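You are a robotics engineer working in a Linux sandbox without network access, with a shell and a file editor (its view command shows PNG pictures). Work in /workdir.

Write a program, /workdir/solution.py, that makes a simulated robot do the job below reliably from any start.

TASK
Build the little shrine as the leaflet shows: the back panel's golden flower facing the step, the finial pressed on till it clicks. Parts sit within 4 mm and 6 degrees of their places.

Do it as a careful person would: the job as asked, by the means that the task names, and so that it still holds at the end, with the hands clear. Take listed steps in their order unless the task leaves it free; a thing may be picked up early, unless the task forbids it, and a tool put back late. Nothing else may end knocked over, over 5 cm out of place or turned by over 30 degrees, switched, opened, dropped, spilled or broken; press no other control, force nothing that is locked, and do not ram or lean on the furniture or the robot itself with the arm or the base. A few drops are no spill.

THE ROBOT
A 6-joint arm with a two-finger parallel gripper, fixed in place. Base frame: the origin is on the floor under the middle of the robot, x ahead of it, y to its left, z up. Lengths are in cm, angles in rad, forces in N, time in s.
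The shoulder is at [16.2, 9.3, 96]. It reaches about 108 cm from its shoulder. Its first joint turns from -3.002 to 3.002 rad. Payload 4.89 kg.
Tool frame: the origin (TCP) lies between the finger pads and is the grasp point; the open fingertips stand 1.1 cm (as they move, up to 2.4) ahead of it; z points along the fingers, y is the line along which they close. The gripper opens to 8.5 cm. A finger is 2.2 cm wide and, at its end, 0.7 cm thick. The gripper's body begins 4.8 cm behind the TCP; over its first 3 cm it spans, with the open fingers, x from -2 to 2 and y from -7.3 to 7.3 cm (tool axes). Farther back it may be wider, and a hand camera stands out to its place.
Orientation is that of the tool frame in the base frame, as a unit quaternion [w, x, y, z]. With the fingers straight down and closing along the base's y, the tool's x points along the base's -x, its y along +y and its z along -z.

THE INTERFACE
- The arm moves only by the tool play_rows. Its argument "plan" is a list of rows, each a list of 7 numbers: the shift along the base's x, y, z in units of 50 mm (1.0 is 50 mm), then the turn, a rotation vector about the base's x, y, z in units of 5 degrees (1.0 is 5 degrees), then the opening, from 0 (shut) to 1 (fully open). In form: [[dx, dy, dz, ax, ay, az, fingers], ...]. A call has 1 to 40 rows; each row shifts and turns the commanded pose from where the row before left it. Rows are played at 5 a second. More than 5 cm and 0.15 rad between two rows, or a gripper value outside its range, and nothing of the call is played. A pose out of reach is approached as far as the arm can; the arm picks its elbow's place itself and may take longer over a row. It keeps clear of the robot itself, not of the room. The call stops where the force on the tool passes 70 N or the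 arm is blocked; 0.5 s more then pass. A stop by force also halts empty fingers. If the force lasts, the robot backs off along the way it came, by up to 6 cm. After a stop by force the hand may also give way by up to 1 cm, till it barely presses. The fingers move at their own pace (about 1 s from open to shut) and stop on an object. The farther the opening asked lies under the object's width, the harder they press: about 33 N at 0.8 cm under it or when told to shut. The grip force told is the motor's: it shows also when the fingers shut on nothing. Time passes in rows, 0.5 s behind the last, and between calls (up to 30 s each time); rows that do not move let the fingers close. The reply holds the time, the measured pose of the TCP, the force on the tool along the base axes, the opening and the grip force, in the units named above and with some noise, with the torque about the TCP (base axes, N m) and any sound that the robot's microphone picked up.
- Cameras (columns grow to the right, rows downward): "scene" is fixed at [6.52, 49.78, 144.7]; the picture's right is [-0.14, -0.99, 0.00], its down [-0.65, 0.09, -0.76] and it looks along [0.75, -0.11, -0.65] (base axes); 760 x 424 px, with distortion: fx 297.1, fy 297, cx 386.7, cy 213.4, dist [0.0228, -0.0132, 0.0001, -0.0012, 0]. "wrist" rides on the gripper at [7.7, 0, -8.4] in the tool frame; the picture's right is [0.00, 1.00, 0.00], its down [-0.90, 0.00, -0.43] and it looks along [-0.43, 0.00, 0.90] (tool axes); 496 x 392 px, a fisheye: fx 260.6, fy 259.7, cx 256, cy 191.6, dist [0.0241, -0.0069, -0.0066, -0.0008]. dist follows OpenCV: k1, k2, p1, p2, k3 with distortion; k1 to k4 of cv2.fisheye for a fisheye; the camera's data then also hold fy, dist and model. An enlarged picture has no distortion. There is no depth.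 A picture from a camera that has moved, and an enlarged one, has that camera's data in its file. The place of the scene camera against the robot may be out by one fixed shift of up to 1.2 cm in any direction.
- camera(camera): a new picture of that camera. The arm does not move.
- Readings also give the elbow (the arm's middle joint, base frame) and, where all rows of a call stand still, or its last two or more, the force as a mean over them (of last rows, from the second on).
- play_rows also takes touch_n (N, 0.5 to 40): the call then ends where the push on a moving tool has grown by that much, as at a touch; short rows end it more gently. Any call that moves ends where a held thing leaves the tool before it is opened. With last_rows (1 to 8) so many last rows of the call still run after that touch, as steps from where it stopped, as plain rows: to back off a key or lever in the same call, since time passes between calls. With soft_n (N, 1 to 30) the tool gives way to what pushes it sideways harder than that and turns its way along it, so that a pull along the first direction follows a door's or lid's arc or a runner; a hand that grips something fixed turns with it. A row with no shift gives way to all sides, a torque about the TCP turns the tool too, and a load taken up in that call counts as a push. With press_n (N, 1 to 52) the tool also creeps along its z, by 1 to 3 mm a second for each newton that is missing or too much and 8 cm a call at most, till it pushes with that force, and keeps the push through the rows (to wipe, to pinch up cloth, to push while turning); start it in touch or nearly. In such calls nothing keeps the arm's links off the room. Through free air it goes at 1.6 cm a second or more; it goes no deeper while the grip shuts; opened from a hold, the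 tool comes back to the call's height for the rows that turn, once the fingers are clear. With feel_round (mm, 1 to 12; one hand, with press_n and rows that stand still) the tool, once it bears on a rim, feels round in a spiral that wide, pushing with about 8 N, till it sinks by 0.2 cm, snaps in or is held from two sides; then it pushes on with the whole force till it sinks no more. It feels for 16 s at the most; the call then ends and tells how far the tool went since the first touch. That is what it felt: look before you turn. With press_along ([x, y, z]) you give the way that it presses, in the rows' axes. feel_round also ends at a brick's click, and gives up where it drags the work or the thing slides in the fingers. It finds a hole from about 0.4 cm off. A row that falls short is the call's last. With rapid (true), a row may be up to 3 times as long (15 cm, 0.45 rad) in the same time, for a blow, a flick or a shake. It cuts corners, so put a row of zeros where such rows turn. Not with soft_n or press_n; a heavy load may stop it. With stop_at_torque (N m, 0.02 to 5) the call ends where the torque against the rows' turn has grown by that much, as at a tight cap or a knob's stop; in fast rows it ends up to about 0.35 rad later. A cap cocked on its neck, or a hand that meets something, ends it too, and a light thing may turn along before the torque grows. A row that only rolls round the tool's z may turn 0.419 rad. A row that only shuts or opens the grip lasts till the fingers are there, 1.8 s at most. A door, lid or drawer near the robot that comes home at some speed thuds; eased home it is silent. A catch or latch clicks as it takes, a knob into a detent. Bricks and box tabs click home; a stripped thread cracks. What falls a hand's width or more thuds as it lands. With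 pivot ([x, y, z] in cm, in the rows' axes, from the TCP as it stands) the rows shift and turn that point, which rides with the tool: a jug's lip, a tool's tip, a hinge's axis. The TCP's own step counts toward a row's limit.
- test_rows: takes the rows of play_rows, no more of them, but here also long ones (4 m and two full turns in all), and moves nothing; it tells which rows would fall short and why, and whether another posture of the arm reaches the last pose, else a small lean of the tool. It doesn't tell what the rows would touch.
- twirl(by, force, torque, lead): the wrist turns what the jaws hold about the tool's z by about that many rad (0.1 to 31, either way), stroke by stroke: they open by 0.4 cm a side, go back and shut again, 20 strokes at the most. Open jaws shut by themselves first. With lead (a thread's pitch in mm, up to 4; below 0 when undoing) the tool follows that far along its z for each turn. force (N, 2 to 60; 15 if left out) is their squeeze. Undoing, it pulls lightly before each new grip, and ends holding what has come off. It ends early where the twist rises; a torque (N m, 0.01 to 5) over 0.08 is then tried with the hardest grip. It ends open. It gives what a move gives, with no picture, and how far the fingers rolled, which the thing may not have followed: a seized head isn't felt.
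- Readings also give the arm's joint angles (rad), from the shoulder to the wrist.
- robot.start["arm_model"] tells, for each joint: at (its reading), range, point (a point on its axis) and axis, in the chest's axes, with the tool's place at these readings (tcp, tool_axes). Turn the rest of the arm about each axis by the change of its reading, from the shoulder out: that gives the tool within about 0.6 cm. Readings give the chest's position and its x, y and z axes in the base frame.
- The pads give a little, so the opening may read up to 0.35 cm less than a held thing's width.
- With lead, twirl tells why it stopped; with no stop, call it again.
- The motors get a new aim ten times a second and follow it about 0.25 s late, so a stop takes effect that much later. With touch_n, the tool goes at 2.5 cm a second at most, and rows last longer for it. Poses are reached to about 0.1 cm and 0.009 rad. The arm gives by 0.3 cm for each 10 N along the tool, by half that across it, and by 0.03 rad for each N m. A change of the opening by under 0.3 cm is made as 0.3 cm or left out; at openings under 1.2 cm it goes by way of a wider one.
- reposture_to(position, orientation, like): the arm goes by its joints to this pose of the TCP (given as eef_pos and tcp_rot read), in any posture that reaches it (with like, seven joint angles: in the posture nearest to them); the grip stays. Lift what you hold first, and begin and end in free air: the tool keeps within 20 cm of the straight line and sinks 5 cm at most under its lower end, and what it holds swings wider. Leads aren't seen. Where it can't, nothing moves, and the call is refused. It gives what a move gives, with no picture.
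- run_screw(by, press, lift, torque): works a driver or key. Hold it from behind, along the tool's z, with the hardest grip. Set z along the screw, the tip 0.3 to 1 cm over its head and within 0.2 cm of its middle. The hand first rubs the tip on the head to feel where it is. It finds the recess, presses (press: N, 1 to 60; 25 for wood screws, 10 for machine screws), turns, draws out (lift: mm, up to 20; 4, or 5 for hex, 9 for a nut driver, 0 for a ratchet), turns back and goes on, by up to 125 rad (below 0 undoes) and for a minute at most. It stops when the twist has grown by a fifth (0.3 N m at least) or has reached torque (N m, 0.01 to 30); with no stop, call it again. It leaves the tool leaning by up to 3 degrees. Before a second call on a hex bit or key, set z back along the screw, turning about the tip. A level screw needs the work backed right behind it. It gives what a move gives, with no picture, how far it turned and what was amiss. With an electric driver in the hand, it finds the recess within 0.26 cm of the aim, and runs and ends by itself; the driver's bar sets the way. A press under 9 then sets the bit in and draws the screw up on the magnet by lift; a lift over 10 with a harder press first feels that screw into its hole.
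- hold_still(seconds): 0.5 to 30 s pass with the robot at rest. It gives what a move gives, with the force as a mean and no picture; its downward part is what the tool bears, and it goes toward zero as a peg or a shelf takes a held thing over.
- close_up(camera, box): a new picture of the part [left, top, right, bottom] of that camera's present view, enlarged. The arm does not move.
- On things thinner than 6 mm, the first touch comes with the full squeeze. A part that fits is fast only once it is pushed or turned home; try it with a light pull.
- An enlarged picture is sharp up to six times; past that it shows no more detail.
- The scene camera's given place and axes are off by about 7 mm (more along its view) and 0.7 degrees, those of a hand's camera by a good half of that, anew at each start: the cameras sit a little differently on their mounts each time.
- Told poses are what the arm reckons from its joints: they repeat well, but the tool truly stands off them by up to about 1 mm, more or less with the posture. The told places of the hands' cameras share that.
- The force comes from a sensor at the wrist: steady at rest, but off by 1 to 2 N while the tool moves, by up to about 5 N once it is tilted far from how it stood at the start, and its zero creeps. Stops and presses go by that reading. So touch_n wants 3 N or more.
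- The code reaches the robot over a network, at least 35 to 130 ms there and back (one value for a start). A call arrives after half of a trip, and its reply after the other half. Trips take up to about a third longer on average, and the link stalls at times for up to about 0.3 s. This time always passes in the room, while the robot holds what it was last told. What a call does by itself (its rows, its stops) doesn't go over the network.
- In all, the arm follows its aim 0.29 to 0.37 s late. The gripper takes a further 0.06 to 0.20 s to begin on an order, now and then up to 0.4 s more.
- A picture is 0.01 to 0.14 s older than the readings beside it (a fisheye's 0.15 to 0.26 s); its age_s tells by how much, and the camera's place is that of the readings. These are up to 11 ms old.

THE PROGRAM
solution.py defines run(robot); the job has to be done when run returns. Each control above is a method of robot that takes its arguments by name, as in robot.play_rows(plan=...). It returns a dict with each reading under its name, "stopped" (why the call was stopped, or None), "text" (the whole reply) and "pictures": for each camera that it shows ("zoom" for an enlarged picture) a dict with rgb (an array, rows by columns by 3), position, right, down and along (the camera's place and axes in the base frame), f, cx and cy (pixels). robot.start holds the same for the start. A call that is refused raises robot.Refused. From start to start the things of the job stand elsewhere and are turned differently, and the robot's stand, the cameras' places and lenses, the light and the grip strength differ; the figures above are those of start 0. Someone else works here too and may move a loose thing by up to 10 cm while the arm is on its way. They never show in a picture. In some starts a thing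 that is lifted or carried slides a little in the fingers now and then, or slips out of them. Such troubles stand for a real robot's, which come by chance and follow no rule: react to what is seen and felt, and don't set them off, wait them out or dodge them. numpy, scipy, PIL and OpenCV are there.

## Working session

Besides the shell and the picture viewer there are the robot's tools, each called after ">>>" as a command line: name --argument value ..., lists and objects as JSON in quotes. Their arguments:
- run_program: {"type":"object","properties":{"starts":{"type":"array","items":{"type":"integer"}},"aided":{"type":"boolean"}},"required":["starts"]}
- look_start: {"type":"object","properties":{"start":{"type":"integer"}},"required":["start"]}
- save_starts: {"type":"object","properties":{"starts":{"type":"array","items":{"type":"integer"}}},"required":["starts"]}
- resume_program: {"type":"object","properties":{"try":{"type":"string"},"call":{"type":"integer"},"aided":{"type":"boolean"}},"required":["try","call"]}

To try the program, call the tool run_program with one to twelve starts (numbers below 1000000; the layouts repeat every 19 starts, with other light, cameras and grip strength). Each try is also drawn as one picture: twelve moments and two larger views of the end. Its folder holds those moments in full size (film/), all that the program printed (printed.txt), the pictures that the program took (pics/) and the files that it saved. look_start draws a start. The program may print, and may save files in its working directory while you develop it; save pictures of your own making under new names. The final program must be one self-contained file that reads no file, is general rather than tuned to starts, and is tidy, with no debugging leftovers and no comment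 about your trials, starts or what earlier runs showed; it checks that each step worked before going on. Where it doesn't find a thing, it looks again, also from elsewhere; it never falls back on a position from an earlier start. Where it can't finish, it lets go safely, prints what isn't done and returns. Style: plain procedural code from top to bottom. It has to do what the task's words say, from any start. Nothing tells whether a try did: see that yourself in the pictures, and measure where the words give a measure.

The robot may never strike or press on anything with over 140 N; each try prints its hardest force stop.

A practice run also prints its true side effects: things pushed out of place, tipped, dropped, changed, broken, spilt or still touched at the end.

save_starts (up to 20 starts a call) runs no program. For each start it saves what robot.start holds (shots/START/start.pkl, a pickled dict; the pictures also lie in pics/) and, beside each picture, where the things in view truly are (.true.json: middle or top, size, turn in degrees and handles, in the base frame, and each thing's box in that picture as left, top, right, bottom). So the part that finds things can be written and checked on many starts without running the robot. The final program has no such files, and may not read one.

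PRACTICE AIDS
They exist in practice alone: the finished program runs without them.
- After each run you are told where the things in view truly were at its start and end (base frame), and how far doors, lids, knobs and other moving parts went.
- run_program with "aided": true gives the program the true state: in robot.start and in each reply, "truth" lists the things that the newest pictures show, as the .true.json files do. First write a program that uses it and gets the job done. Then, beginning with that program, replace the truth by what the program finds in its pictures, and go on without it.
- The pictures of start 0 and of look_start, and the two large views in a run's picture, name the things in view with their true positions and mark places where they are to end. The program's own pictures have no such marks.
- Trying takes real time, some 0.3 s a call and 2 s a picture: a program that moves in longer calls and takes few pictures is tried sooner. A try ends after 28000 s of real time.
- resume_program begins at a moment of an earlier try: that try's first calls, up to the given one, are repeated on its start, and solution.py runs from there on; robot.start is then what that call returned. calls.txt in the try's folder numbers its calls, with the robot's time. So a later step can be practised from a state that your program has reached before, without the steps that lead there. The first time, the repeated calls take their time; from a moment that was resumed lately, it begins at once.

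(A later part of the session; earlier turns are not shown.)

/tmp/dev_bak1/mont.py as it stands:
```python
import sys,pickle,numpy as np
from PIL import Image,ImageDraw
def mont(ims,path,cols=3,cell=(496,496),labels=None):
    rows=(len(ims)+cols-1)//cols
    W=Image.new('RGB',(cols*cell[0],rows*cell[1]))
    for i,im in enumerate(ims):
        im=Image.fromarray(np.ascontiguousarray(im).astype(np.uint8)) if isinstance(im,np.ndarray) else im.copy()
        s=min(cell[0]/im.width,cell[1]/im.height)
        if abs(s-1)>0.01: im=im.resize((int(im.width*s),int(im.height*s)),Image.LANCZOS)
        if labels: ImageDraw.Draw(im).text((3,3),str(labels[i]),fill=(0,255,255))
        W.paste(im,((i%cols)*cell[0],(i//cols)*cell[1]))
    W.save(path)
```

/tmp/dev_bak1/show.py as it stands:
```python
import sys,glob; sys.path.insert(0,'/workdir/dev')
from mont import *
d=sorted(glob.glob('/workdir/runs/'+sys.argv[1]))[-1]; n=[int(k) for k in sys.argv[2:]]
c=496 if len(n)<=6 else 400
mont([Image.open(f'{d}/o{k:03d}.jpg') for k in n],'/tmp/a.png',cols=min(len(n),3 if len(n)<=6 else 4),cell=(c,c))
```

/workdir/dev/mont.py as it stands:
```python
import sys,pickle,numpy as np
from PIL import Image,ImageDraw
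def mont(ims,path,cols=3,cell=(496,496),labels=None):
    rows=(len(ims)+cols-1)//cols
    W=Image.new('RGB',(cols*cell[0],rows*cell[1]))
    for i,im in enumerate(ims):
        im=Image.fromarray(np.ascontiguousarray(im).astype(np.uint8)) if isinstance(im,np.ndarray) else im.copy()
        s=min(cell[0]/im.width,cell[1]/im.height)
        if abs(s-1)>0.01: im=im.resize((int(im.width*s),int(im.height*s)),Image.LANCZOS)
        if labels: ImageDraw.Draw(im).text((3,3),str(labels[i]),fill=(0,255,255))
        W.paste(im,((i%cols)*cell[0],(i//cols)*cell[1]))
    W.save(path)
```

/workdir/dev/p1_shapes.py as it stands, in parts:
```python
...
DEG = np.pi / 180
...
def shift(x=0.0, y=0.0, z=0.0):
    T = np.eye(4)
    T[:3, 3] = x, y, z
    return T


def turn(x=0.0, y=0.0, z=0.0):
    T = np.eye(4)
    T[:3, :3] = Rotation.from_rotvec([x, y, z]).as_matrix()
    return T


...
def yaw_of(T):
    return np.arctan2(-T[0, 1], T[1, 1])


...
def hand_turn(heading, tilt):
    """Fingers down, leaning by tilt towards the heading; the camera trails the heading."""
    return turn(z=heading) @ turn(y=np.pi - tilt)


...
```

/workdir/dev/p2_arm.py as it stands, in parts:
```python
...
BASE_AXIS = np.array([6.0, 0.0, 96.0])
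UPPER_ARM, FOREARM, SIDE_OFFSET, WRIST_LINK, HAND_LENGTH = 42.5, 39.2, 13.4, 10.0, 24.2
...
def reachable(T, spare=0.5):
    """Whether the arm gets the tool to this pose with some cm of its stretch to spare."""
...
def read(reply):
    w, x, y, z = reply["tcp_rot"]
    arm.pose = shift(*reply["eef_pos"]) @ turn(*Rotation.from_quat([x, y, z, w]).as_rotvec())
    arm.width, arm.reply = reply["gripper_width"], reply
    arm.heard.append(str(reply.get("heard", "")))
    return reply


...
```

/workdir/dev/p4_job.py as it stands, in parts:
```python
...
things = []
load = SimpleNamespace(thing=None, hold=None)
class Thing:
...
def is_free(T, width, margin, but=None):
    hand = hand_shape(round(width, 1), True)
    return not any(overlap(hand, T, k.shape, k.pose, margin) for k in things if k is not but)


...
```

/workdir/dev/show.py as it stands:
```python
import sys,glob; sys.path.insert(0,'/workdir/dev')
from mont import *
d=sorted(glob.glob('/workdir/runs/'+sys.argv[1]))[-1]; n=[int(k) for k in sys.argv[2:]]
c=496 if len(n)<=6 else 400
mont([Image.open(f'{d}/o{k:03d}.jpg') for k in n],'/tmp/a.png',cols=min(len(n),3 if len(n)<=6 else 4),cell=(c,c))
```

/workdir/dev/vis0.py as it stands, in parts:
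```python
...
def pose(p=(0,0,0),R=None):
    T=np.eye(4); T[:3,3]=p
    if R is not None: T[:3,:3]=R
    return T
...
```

```bash
cd /workdir && python dev/sum.py '015*'; sed -n 1,80p runs/015_start0/log.txt | cut -c1-220
```

```text
== 015_start0 [468.5] end 42.685926807 Not done: the roof does not go home
     #1 survey panel(71.9,33.9) pillar(67.5,26.8) pillar(61.4,33.3) pillar(64.4,30.0) pillar(70.6,23.5) rail(56.8,25.5) roof(108.1,-3.4) tier(94.5,-8.0) dome(99.2,-12.8) finial(103.4,-17.1)
   panel[1@19]  #4 hold 0.82 (-0.26 -0.05 -0.52|-0.2 0.3 -0.2) 0.6 true-est [ 0.25 0.04 -0.03] tilt 1/0
   panel[1@19]  play  t6 False   F [ 0.6 1.5 -0.2] [-0.19 0.09 -0.06]   REL (-0.03 -0.02 1.08|-0.0 -0.3 -0.3)
   panel[1@19]  play  t6 False   F [0.4 0.9 0.2] [-0.09 0.12 -0.03]   REL (-0.12 0.01 1.04|-0.2 0.2 0.2)
   panel[1@19]  #10 hold 0.88 (-0.31 -0.05 -0.28|-0.3 2.4 0.0) 0.6 true-est [0.31 0.04 0.25] tilt 1/2
   panel[1@19]  play  t6 False   F [ 0.5 1.5 -0.1] [-0.21 0.04 -0.03]   REL (0.07 -0.05 0.61|-0.1 -0.0 -0.2)
   panel[1@19]  play  t6 False   F [0.2 0.9 0.3] [-0.27 0.06 -0.06]   REL (-0.12 -0.04 0.62|0.2 -0.0 0.1)
   panel[1@19]  play  t6 False   F [0.5 0.8 0. ] [-0.12 0.12 -0.04]   REL (0.25 -0.02 0.58|0.2 -0.3 -0.0)
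   panel[1@19]  #19 hold 0.8 (-0.31 -0.02 0.02|-0.1 0.8 0.1) 0.6 true-est [0.61 0.01 0.25] tilt 3/1
   panel[1@19]  play  t6 False   F [-0.2 -0.1 0.3] [-0.31 0.06 -0.07]   REL (-0.15 -0.07 0.53|-0.1 -0.1 -0.0)
   panel[1@19]  #22 hold 0.8 (0.79 0.04 1.00|0.5 -5.9 -0.3) 0.6 true-est [ 0.3 -0. -0.73] tilt 5/6
   panel[1@19]  play {} False   F [0. 0.9 6.2] [-0.42 -0.07 -0.05] REL (0.10 0.02 1.92|0.2 -0.6 0.1)
   panel[1@19]  play {} False   F [-1.2 0.7 13.1] [-0.38 0.02 -0.05] REL (0.01 0.09 1.91|-0.0 0.1 -0.0)
   panel[1@19]  play {} False   F [-1.1 0.7 19.5] [-0.25 0.12 -0.03] REL (0.03 0.07 1.91|0.1 0.1 0.1)
   panel[1@19]  play {} False   F [ 0.4 0.6 26.9] [-0.17 0.04 -0.05] REL (0.01 -0.02 1.62|0.5 0.1 0.1)
   panel[1@19]  play {} False miss (0.38 -0.11 1.64|0.6 0.7 -0.1) F [ 0.5 0.2 -0.4] [-0.05 0.09 -0.02] 
   panel[1@19]  #25 fit panel q 0.53 (-0.03 -0.07 0.02|-0.1 -0.2 0.2)
   rail[4@96]  #32 survey roof(108.1,-3.4) tier(94.5,-8.0) dome(99.2,-12.8) finial(103.4,-17.1) pillar(67.5,26.8) pillar(64.4,30.1) pillar(61.4,33.4) pillar(70.6,23.5) rail(62.5,19.7)
   rail[5@105]  #35 hold 0.91 (-0.13 -0.00 -0.14|0.0 -1.9 -0.0) 0.6 true-est [ 0.17 0.01 -0.4 ] tilt 0/2
   rail[5@105]  play  t6 False   F [ 0.5 -1. 0.6] [0.05 0.2 0.04]   REL (-0.03 -0.04 1.49|-0.2 -0.1 0.1)
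   rail[5@105]  play {} False   F [2.8 1. 7.1] [ 0.16 -0.24 -0.04] REL (0.04 -0.04 1.64|-0.3 -0.1 0.1)
   rail[5@105]  play {} False   F [ 1. -2.3 0.8] [-0.1 0.06 0.04] REL (-0.26 0.03 0.98|0.2 1.4 0.2)
   pillar[9@152]  #50 hold 0.77 (-2.75 0.06 0.49|0.3 15.4 -0.0) 2.16 true-est [-0.05 -0.01 -0.01] tilt 15/16
   roof[15@204]  play  t6 False   F [1.7 0.2 0.3] [-0.08 0.3 0.13]   REL (-0.06 0.01 1.39|0.6 -0.2 0.1)
   roof[15@204]  play  t6 False   F [1.8 0.4 0.4] [-0.13 0.29 0.06]   REL (-0.04 -0.01 1.30|0.3 0.2 0.1)
   roof[15@204]  play  t6 False   F [1.4 1. 0.4] [-0.13 0.28 0.04]   REL (0.03 -0.10 1.40|0.3 0.1 0.1)
   roof[15@204]  #75 fit plinth q 0.51 (0.01 0.22 -0.00|-0.0 -0.0 0.5)
   roof[15@204]  play  t6 False   F [ 1.5 0.7 -0.2] [-0.17 0.3 0.05]   REL (0.03 0.10 1.41|0.2 -0.2 -0.0)
   roof[15@204]  play  t6 False   F [ 1.1 0.4 -0.2] [-0.08 0.22 0.07]   REL (0.04 -0.13 1.35|0.3 0.1 0.1)
   roof[15@204]  #78 hold 0.81 (0.04 0.11 -0.72|2.8 -0.1 -0.1) 5.6 true-est [ 0.02 -0.02 -0.01] tilt 2/3
   roof[15@204]  play  t6 False   F [ 1.4 -0.2 1.9] [-0.08 0.24 0.06]   REL (0.06 0.13 0.78|0.5 0.0 -0.0)
   roof[15@204]  #80 hold 0.83 (-0.05 0.35 0.01|6.8 0.2 0.1) 5.6 true-est [ 0.02 -0.06 0. ] tilt 6/6
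   roof[15@204]  play  t6 False   F [ 1.3 -0.2 2.4] [-0.1 0.24 0.01]   REL (0.01 -0.07 0.78|0.5 -0.1 -0.4)
== 015_start10 [418.9] end 37.498787192 
   rail[4@48]  #14 fit rail q 0.91 (-0.07 -0.41 0.00|-0.0 -0.0 8.7)
   rail[5@56]  #16 hold 0.9 (0.02 0.00 -0.69|0.0 -2.5 -0.0) 0.6 true-est [ 0.04 -0.03 -0.19] tilt 2/2
   roof[15@138]  #46 hold 0.8 (-0.02 -0.12 -0.41|-3.1 -0.0 0.1) 5.59 true-est [ 0.01 -0.05 -0.03] tilt 3/3
   roof[15@138]  play  t6 False   F [ 1.3 -1.8 -0.9] [ 0.28 -0.07 0.27]   REL (0.07 -0.04 0.47|0.3 -0.2 -0.0)
   roof[15@138]  #48 hold 0.8 (0.01 0.03 -0.48|-0.5 -0.0 0.1) 5.59 true-est [0.04 0.03 0.04] tilt 1/1
   finial[21@198]  HEARD snap 17 call 212
== 015_start12 [412.8] end 39.727213479 
     #1 survey panel(66.6,37.1) pillar(66.5,26.6) pillar(63.1,29.6) pillar(59.6,32.4) pillar(56.3,35.4) rail(52.8,27.1) roof(103.6,-1.0) tier(90.2,-6.3) dome(95.1,-10.9) finial(99.5,-15.0)
   rail[4@47]  #14 survey roof(103.6,-1.0) tier(90.2,-6.3) dome(95.1,-10.9) finial(99.5,-15.0) pillar(66.7,26.6) pillar(63.1,29.5) pillar(59.7,32.4) pillar(56.3,35.4) rail(59.0,21.9)
   finial[21@196]  HEARD snap 10 call 209
== 015_start15 [388.2] end 38.531956981 
     #1 survey panel(65.8,34.8) pillar(55.3,33.8) pillar(61.7,27.5) pillar(64.9,24.3) pillar(58.5,30.7) rail(56.9,20.3) roof(99.0,-3.2) tier(85.5,-8.2) dome(90.3,-12.9) finial(94.6,-17.0)
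   panel[0@12]  #3 hold 0.86 (-0.03 -0.04 -0.19|0.3 0.4 -0.2) 0.6 true-est [-0.05 0.05 0.18] tilt 0/1
   rail[4@45]  #14 survey roof(99.0,-3.2) tier(85.5,-8.2) dome(90.3,-12.9) finial(94.6,-17.0) pillar(58.5,30.7) pillar(61.7,27.5) pillar(55.3,33.8) pillar(64.9,24.3) rail(51.2,25.9)
   finial[21@191]  HEARD snap 10 call 203
== 015_start17 [420.8] end 37.970190169 
     #1 survey panel(67.9,23.5) pillar(57.5,22.1) pillar(64.1,16.0) pillar(67.4,13.0) pillar(60.8,19.1) rail(59.6,8.6) rail(53.8,14.0) dome(75.0,18.9) roof(104.2,-15.1) tier(91.3,-21.6) dome(96.
   pillar[7@69]  #22 hold 0.8 (0.20 -0.02 -0.50|-0.0 -0.7 -0.0) 2.15 true-est [-0.14 -0.02 0.03] tilt 1/1
   roof[15@141]  #47 fit plinth q 0.54 (0.07 0.01 -0.00|-0.0 -0.0 0.4)
   tier[17@158]  #51 hold 0.85 (-0.00 0.06 -0.33|1.9 0.0 -0.0) 4.61 true-est [ 0.04 -0.02 0.1 ] tilt 2/2
   dome[18@168]  #55 fit dome q 0.20 (0.08 0.02 0.00|-0.0 0.0 -0.0)
   dome[18@168]  #56 survey dome(96.7,-25.7) finial(101.4,-29.3)
   finial[21@197]  HEARD snap 10 call 209
== 015_start9 [112.4] end 22.999701714 Not done: there is no way to take the rail
     #1 survey panel(53.5,28.9) pillar(49.3,21.8) pillar(46.2,25.1) pillar(43.0,28.3) pillar(52.4,18.5) rail(44.3,14.6) rail(38.7,20.4) roof(86.4,-9.0) tier(73.3,-14.9) dome(78.4,-19.3)
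   rail[2@31]  plan rail None
   rail[4@50]  plan rail None
[ 23.6] calibrate True (85.75 13.27 77.00|-0.0 0.0 -50.3) (-0.19 0.25 -0.42|-0.4 0.2 -0.1)
[ 27.3] #0 survey panel(71.9,33.9) pillar(67.5,26.8) pillar(61.4,33.3) pillar(64.4,30.0) pillar(70.6,23.5) rail(56.8,25.5)
[ 37.4] #1 survey panel(71.9,33.9) pillar(67.5,26.8) pillar(61.4,33.3) pillar(64.4,30.0) pillar(70.6,23.5) rail(56.8,25.5) roof(108.1,-3.4) tier(94.5,-8.0) dome(99.2,-12.8) finial(103.4,-17.1)
[ 37.4] CHECK 0 build panel call 12
[ 37.4] plan panel yaw -47 lean 15 off 0.0 end -0
[ 47.2]   #2 fit panel q 0.72 (0.01 0.01 -0.01|0.0 0.1 -0.5)
[ 53.2]    grip 0 0.6 31.4 F [ 0.9  0.7 -0.1]
[ 55.4]   #3 hold 0.82 (-0.03 0.02 0.00|0.0 0.4 -0.1) 0.6 true-est [-0.06 -0.   -0.01] tilt 0/0
[ 55.4] CHECK 1 place panel call 19
[ 59.8]   #4 hold 0.82 (-0.26 -0.05 -0.52|-0.2 0.3 -0.2) 0.6 true-est [ 0.25  0.04 -0.03] tilt 1/0
[ 59.8]   #5 fit plinth q 0.83 (-0.05 0.02 -0.00|0.0 0.0 0.0)
[ 59.8]   #6 fit plinth q 0.73 (0.01 0.02 0.00|0.0 0.0 -0.0)
[ 62.1]    settle [-0.01  0.04  0.  ] [ 0.07 -0.07  0.26] 0.0s
[ 64.5]    play {'touch_n': 6} False miss (-0.31 -0.02 -1.45|0.1 -0.3 0.3) F [ 0.6  1.5 -0.2] [-0.19  0.09 -0.06] in row 9: the force on the tool chan   REL (-0.03 -0.02 1.08|-0.0 -0.3 -0.3)
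[ 67.3]   #7 hold 0.82 (0.06 -0.01 -0.01|-0.0 -0.2 -0.1) 0.6 true-est [ 0.22 -0.   -0.07] tilt 1/0
[ 67.3]   #8 fit plinth q 0.81 (-0.04 -0.01 -0.00|0.0 0.0 0.1)
[ 67.3]   #9 fit plinth q 0.77 (0.00 0.02 0.00|0.0 0.0 -0.0)
[ 69.5]    settle [-0.05 -0.03  0.03] [ 0.    0.13 -0.04] 0.0s
[ 71.9]    play {'touch_n': 6} False miss (-0.30 0.04 -1.42|0.1 0.2 -0.2) F [0.4 0.9 0.2] [-0.09  0.12 -0.03] in row 9: the force on the tool chan   REL (-0.12 0.01 1.04|-0.2 0.2 0.2)
[ 74.8]   #10 hold 0.88 (-0.31 -0.05 -0.28|-0.3 2.4 0.0) 0.6 true-est [0.31 0.04 0.25] tilt 1/2
[ 74.8]   #11 fit plinth q 0.83 (0.01 -0.04 -0.00|0.0 0.0 -0.1)
[ 74.8]   #12 fit plinth q 0.76 (0.01 0.03 0.00|0.0 0.0 -0.0)
[ 78.2]    settle [-0.03 -0.01 -0.04] [0.08 0.38 0.17] 1.3s
[ 81.5]    play {'touch_n': 6} False miss (-0.30 -0.02 -1.03|0.2 -0.0 0.2) F [ 0.5  1.5 -0.1] [-0.21  0.04 -0.03] in row 14: the force on the tool cha   REL (0.07 -0.05 0.61|-0.1 -0.0 -0.2)
[ 84.6]   #13 hold 0.77 (0.02 0.03 0.00|0.2 -0.1 -0.0) 0.6 true-est [0.29 0.03 0.21] tilt 3/0
[ 84.6]   #14 fit plinth q 0.83 (0.01 0.00 -0.00|0.0 0.0 0.0)
[ 84.6]   #15 fit plinth q 0.73 (-0.01 0.03 0.00|0.0 0.0 0.0)
[ 86.7]    settle [0.01 0.06 0.01] [-0.23  0.08 -0.09] 0.0s
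[ 90.0]    play {'touch_n': 6} False miss (-0.26 -0.08 -0.98|-0.3 -0.0 -0.0) F [0.2 0.9 0.3] [-0.27  0.06 -0.06] in row 14: the force on the tool cha   REL (-0.12 -0.04 0.62|0.2 -0.0 0.1)
[ 93.1]   #16 hold 0.8 (-0.08 -0.03 -0.00|-0.2 0.3 -0.0) 0.6 true-est [0.33 0.01 0.27] tilt 3/1
[ 93.1]   #17 fit plinth q 0.81 (-0.02 -0.05 -0.00|0.0 0.0 0.1)
[ 93.1]   #18 fit plinth q 0.76 (0.00 0.02 0.00|0.0 0.0 0.0)
[100.5]    settle [ 0.02 -0.05  0.  ] [-0.43  0.07  0.03] 5.3s
[104.0]    play {'touch_n': 6} False miss (-0.27 -0.02 -0.92|-0.2 -0.3 0.1) F [0.5 0.8 0. ] [-0.12  0.12 -0.04] in row 14: the force on the tool cha   REL (0.25 -0.02 0.58|0.2 -0.3 -0.0)
[107.0]   #19 hold 0.8 (-0.31 -0.02 0.02|-0.1 0.8 0.1) 0.6 true-est [0.61 0.01 0.25] tilt 3/1
[107.0]   #20 fit plinth q 0.82 (0.02 0.02 -0.00|0.0 0.0 -0.0)
[107.0]   #21 fit plinth q 0.71 (0.01 0.02 0.00|0.0 0.0 -0.0)
[109.1]    settle [-0.04  0.   -0.01] [-0.06 -0.03 -0.11] 0.0s
[112.6]    play {'touch_n': 6} False miss (-0.29 -0.05 -0.88|0.1 -0.1 0.0) F [-0.2 -0.1  0.3] [-0.31  0.06 -0.07] in row 14: the force on the tool cha   REL (-0.15 -0.07 0.53|-0.1 -0.1 -0.0)
[115.6]   #22 hold 0.8 (0.79 0.04 1.00|0.5 -5.9 -0.3) 0.6 true-est [ 0.3  -0.   -0.73] tilt 5/6
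[115.6]   #23 fit plinth q 0.82 (-0.02 -0.02 -0.00|0.0 0.0 0.0)
[115.6]   #24 fit plinth q 0.75 (-0.00 0.02 0.00|0.0 0.0 -0.0)
[117.8]    play {} False miss (-0.10 -0.01 -0.41|-0.2 -0.6 -0.1) F [0.  0.9 6.2] [-0.42 -0.07 -0.05]    REL (0.10 0.02 1.92|0.2 -0.6 0.1)
[119.1]    play {} False miss (-0.13 0.09 -0.39|0.0 0.1 -0.0) F [-1.2  0.7 13.1] [-0.38  0.02 -0.05]    REL (0.01 0.09 1.91|-0.0 0.1 -0.0)
[120.4]    play {} False miss (-0.11 0.05 -0.40|-0.2 -0.0 -0.0) F [-1.1  0.7 19.5] [-0.25  0.12 -0.03]    REL (0.03 0.07 1.91|0.1 0.1 0.1)
[123.1]    play {} False miss (-0.13 -0.07 -0.48|-0.4 0.0 0.0) F [ 0.4  0.6 26.9] [-0.17  0.04 -0.05]    REL (0.01 -0.02 1.62|0.5 0.1 0.1)
[123.1]    settle [0.03 0.02 0.12] [-0.47  0.14  0.  ] 5.3s
[128.0]    play {'touch_n': 6} True miss (-0.04 0.07 0.05|-0.0 -0.0 -0.0) F [-0.7  0.9 26.8] [-0.17 -0.02 -0.03]    REL (0.06 0.05 -0.32|0.5 0.1 0.1)
[132.7]    play {} False miss (0.38 -0.11 1.64|0.6 0.7 -0.1) F [ 0.5  0.2 -0.4] [-0.05  0.09 -0.02]    
[132.7]   #25 fit panel q 0.53 (-0.03 -0.07 0.02|-0.1 -0.2 0.2)
[132.7] CHECK 2 build rail call 79
[132.7] plan rail yaw 42 lean 15 off 0.0 end -0
[137.9]   #26 fit rail q 0.90 (0.22 -0.14 0.00|-0.0 -0.0 0.6)
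[144.0]    grip 0 0.6 31.8 F [0.4 0.2 1.1]
[146.2]   #27 hold 0.92 (0.01 0.01 0.00|-0.0 -0.4 -0.0) 0.6 true-est [ 0.03 -0.04 -0.01] tilt 0/0
[146.2] CHECK 3 place rail call 86
[157.0]   #28 hold 0.92 (0.00 -0.00 0.00|0.0 -0.1 0.0) 0.6 true-est [-0.03 -0.02 -0.03] tilt 0/0
[157.0]   #29 fit plinth q 0.80 (0.03 -0.05 0.00|-0.0 0.0 -0.0)
[157.0]   #30 fit plinth q 0.78 (0.00 -0.02 0.00|-0.0 -0.0 -0.0)
[159.2]    settle [-0.02 -0.03  0.01] [0.08 0.22 0.09] 0.0s
[164.1]    play {'touch_n': 6} False miss (-0.07 0.01 -0.24|0.1 -0.1 0.0) F [ 1.3 -0.3  1.7] [0.   0.15 0.02] in row 21: the force on the tool cha   REL (0.02 0.01 -0.15|-0.1 -0.1 -0.1)
[167.9]   #31 fit rail q 0.90 (-0.07 -0.00 -0.01|-0.1 -0.8 -0.2)
[167.9] CHECK 4 build rail call 96
[171.5] #32 survey roof(108.1,-3.4) tier(94.5,-8.0) dome(99.2,-12.8) finial(103.4,-17.1) pillar(67.5,26.8) pillar(64.4,30.1) pillar(61.4,33.4) pillar(70.6,23.5) rail(62.5,19.7)
[171.5] plan rail yaw 43 lean 15 off 0.0 end -0
[177.5]   #33 fit rail q 0.92 (0.07 -0.08 0.00|0.0 -0.0 -0.3)
[183.6]    grip 0 0.6 31.5 F [0.6 0.1 1.5]
[185.7]   #34 hold 0.91 (0.04 0.01 0.00|-0.0 -0.3 -0.0) 0.6 true-est [-0.03  0.03  0.01] tilt 0/0
[185.7] CHECK 5 place rail call 105
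[194.7]   #35 hold 0.91 (-0.13 -0.00 -0.14|0.0 -1.9 -0.0) 0.6 true-est [ 0.17  0.01 -0.4 ] tilt 0/2
[194.7]   #36 fit plinth q 0.78 (0.03 -0.03 -0.00|0.0 0.0 0.0)
[194.7]   #37 fit plinth q 0.78 (-0.04 -0.02 0.00|-0.0 0.0 0.0)
[196.8]    settle [-0.05  0.02  0.06] [0.3  0.2  0.09] 0.0s
[198.3]    play {'touch_n': 6} False miss (-0.37 -0.02 -1.86|0.1 -0.1 -0.2) F [ 0.5 -1.   0.6] [0.05 0.2  0.04] in row 5: the force on the tool chan   REL (-0.03 -0.04 1.49|-0.2 -0.1 0.1)
[200.9]   #38 hold 0.91 (-0.00 -0.00 -0.00|0.0 -0.1 -0.0) 0.6 true-est [ 0.16 -0.05 -0.39] tilt 2/0
[200.9]   #39 fit plinth q 0.78 (0.02 0.01 -0.00|-0.0 0.0 -0.1)
[200.9]   #40 fit plinth q 0.81 (-0.02 -0.01 0.00|-0.0 0.0 0.0)
[205.7]    play {} False miss (-0.21 -0.09 -0.34|0.5 -1.0 0.2) F [2.8 1.  7.1] [ 0.16 -0.24 -0.04]    REL (0.04 -0.04 1.64|-0.3 -0.1 0.1)
[208.4]    play {} False miss (0.19 -0.01 0.36|-0.1 1.4 -0.1) F [ 1.  -2.3  0.8] [-0.1   0.06  0.04]    REL (-0.26 0.03 0.98|0.2 1.4 0.2)
[208.4]    settle [-0.36 -0.04 -0.45] [-0.23  1.44 -0.19] 5.3s
```

View /workdir/start0/pics/000_scene.png

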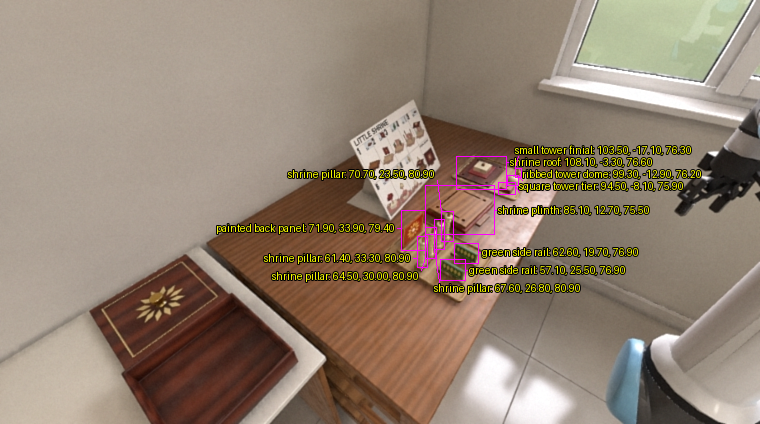

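```bash
cd /workdir && python dev/show.py '015_start0' 3 4 10 34 35 38
```

```text
(no output)
```

View /tmp/a.png

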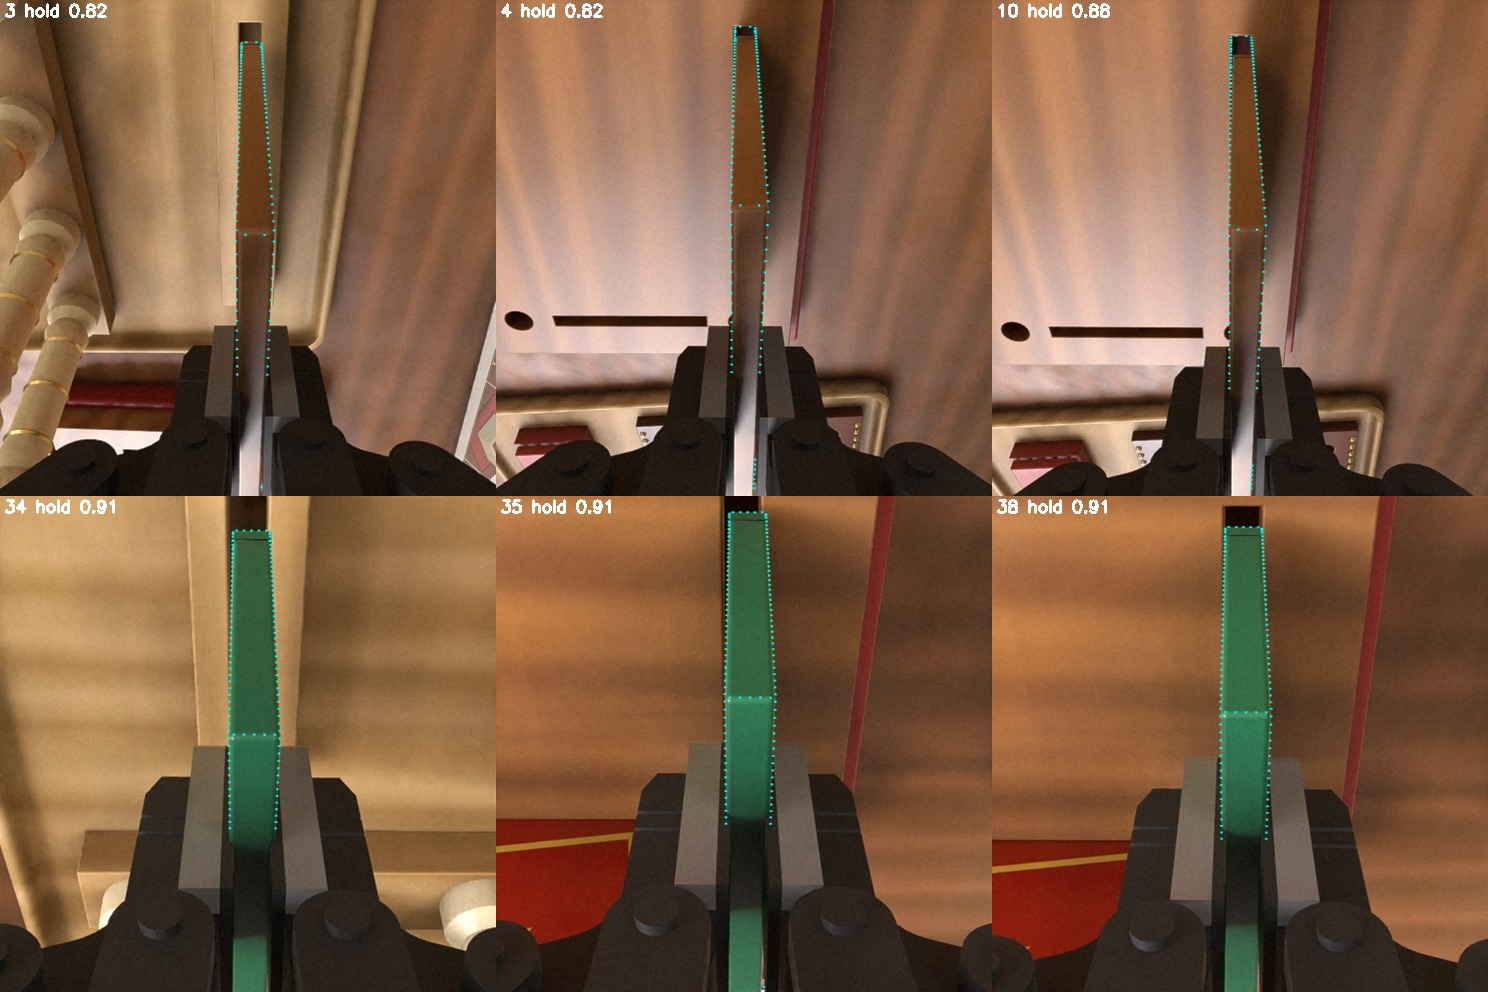

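```bash
cd /workdir && cat > /tmp/d9.py <<'E'
import pickle
for f in ('p1_shapes','p2_arm','p3_vision','p4_job'): exec(open(f'/workdir/dev/{f}.py').read())
np.set_printoptions(precision=2,suppress=True,linewidth=170)
c=pickle.load(open('runs/015_start9/check4.pkl','rb'))
things[:]=[Thing(*t) for t in c['things']]
for t in things: print(t.kind,t.placed,t.pose[:3,3],round(yaw_of(t.pose)/DEG))
r=[t for t in things if t.kind=='rail' and not t.placed][0]
for k in (0,np.pi):
  for heading,tilt in [(0,t) for t in (35,25,15,5,-5,-15,-25)]:
    T=r.pose@turn(z=k)@shift(0,0,3.4)@hand_turn(heading*DEG,tilt*DEG)@shift(z=-1.3)
    w=T[:3,3]-HAND_LENGTH*T[:3,2]-BASE_AXIS
    print(round(yaw_of(T)/DEG),tilt,reachable(T),is_free(T,1.6,.15,r),np.hypot(*w[:2]).round(1),w[2].round(1))
E
python /tmp/d9.py; python - <<'E'
import glob,json
for f in sorted(glob.glob('/workdir/shots/*/pics/*scene.true.json'),key=lambda f:int(f.split('/')[3])):
    T=json.load(open(f)); T=T if isinstance(T,list) else T.get('things',T)
    try: print(f.split('/')[3],[(t['name'].split()[-1],*[round(x) for x in t['centre'][:2]],round(t.get('yaw',0))) for t in T if any(k in t['name'] for k in('rail','plinth','panel','finial','roof'))and 'tray' not in t['name']])
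    except Exception as e: print(f,e,str(T)[:200]); break
E
```

```text
plinth True [68.24  9.37 77.  ] -30
pillar False [49.33 21.81 74.7 ] 0
pillar False [46.2  25.08 74.7 ] 0
pillar False [43.02 28.28 74.7 ] 0
pillar False [52.42 18.52 74.7 ] 0
rail False [38.75 20.42 74.5 ] 44
roof False [86.38 -8.99 74.5 ] 140
tier False [ 73.3  -14.88  74.5 ] 47
dome False [ 78.41 -19.26  74.5 ] 0
panel True [70.86 13.86 75.8 ] -30
rail True [74.45  5.73 75.8 ] 60
44 35 False True 24.5 2.8
44 25 False True 28.1 5.0
44 15 False True 32.2 6.5
44 5 False True 36.4 7.3
44 -5 True True 40.8 7.3
44 -15 True True 45.1 6.5
44 -25 True False 49.2 5.0
-136 35 True False 53.0 2.8
-136 25 True False 49.2 5.0
-136 15 True False 45.1 6.5
-136 5 True False 40.8 7.3
-136 -5 False True 36.4 7.3
-136 -15 False True 32.2 6.5
-136 -25 False True 28.1 5.0
0 [('plinth', 85, 13, -50), ('rail', 57, 26, 43), ('rail', 63, 20, 43), ('panel', 72, 34, -47), ('roof', 108, -3, -45), ('finial', 104, -17, -45)]
1 [('plinth', 73, 12, -41), ('rail', 44, 26, 45), ('rail', 50, 20, 45), ('panel', 59, 35, -45), ('roof', 94, -5, -56), ('finial', 87, -18, -56)]
2 [('plinth', 77, 11, -44), ('rail', 50, 26, 42), ('rail', 55, 20, 42), ('panel', 65, 34, -48), ('roof', 101, -4, -43), ('finial', 97, -18, -43)]
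3 [('plinth', 85, 4, -41), ('rail', 56, 17, 49), ('rail', 62, 11, 49), ('panel', 70, 26, -41), ('roof', 108, -10, -43), ('finial', 103, -24, -43)]
4 [('plinth', 70, 10, -50), ('rail', 43, 26, 36), ('rail', 48, 19, 36), ('panel', 59, 32, -54), ('roof', 94, -6, -58), ('finial', 86, -18, -58)]
5 [('plinth', 82, 17, -52), ('rail', 55, 29, 45), ('rail', 60, 24, 45), ('panel', 69, 38, -45), ('roof', 103, -4, -54), ('finial', 96, -16, -54)]
6 [('plinth', 86, 5, -51), ('rail', 57, 18, 44), ('rail', 63, 12, 44), ('panel', 72, 27, -46), ('roof', 106, -12, -48), ('finial', 100, -26, -48)]
7 [('plinth', 76, 15, -38), ('rail', 46, 30, 38), ('rail', 51, 24, 38), ('panel', 62, 37, -52), ('roof', 97, 1, -45), ('finial', 92, -13, -45)]
8 [('plinth', 87, 10, -44), ('rail', 57, 24, 50), ('rail', 63, 19, 50), ('panel', 70, 34, -40), ('roof', 108, -6, -45), ('finial', 103, -20, -45)]
9 [('plinth', 68, 9, -31), ('rail', 39, 21, 43), ('rail', 44, 15, 43), ('panel', 54, 29, -47), ('roof', 86, -9, -41), ('finial', 83, -23, -41)]
10 [('plinth', 88, 14, -56), ('rail', 61, 28, 49), ('rail', 67, 23, 49), ('panel', 75, 38, -41), ('roof', 111, -4, -56), ('finial', 104, -16, -56)]
11 [('plinth', 89, 9, -48), ('rail', 60, 22, 43), ('rail', 66, 16, 43), ('panel', 75, 30, -47), ('roof', 109, -5, -40), ('finial', 106, -20, -40)]
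12 [('plinth', 84, 15, -49), ('rail', 53, 27, 49), ('rail', 59, 22, 49), ('panel', 67, 37, -41), ('roof', 104, -1, -44), ('finial', 99, -15, -44)]
13 [('plinth', 81, 0, -45), ('rail', 54, 14, 46), ('rail', 60, 8, 46), ('panel', 68, 23, -44), ('roof', 100, -15, -40), ('finial', 97, -29, -40)]
14 [('plinth', 70, 11, -30), ('rail', 44, 26, 45), ('rail', 50, 20, 45), ('panel', 59, 35, -45), ('roof', 93, -6, -53), ('finial', 86, -19, -53)]
15 [('plinth', 78, 14, -48), ('rail', 51, 26, 45), ('rail', 57, 20, 45), ('panel', 66, 35, -45), ('roof', 99, -3, -44), ('finial', 94, -17, -44)]
16 [('plinth', 79, 13, -36), ('rail', 50, 24, 50), ('rail', 56, 19, 50), ('panel', 64, 35, -40), ('roof', 98, -6, -29), ('finial', 97, -20, -29)]
17 [('plinth', 82, 2, -35), ('rail', 54, 14, 47), ('rail', 60, 9, 47), ('panel', 68, 24, -43), ('roof', 104, -15, -37), ('finial', 101, -29, -37)]
18 [('plinth', 83, 8, -44), ('rail', 53, 19, 50), ('rail', 59, 14, 50), ('panel', 67, 29, -40), ('roof', 104, -7, -47), ('finial', 99, -20, -47)]
```

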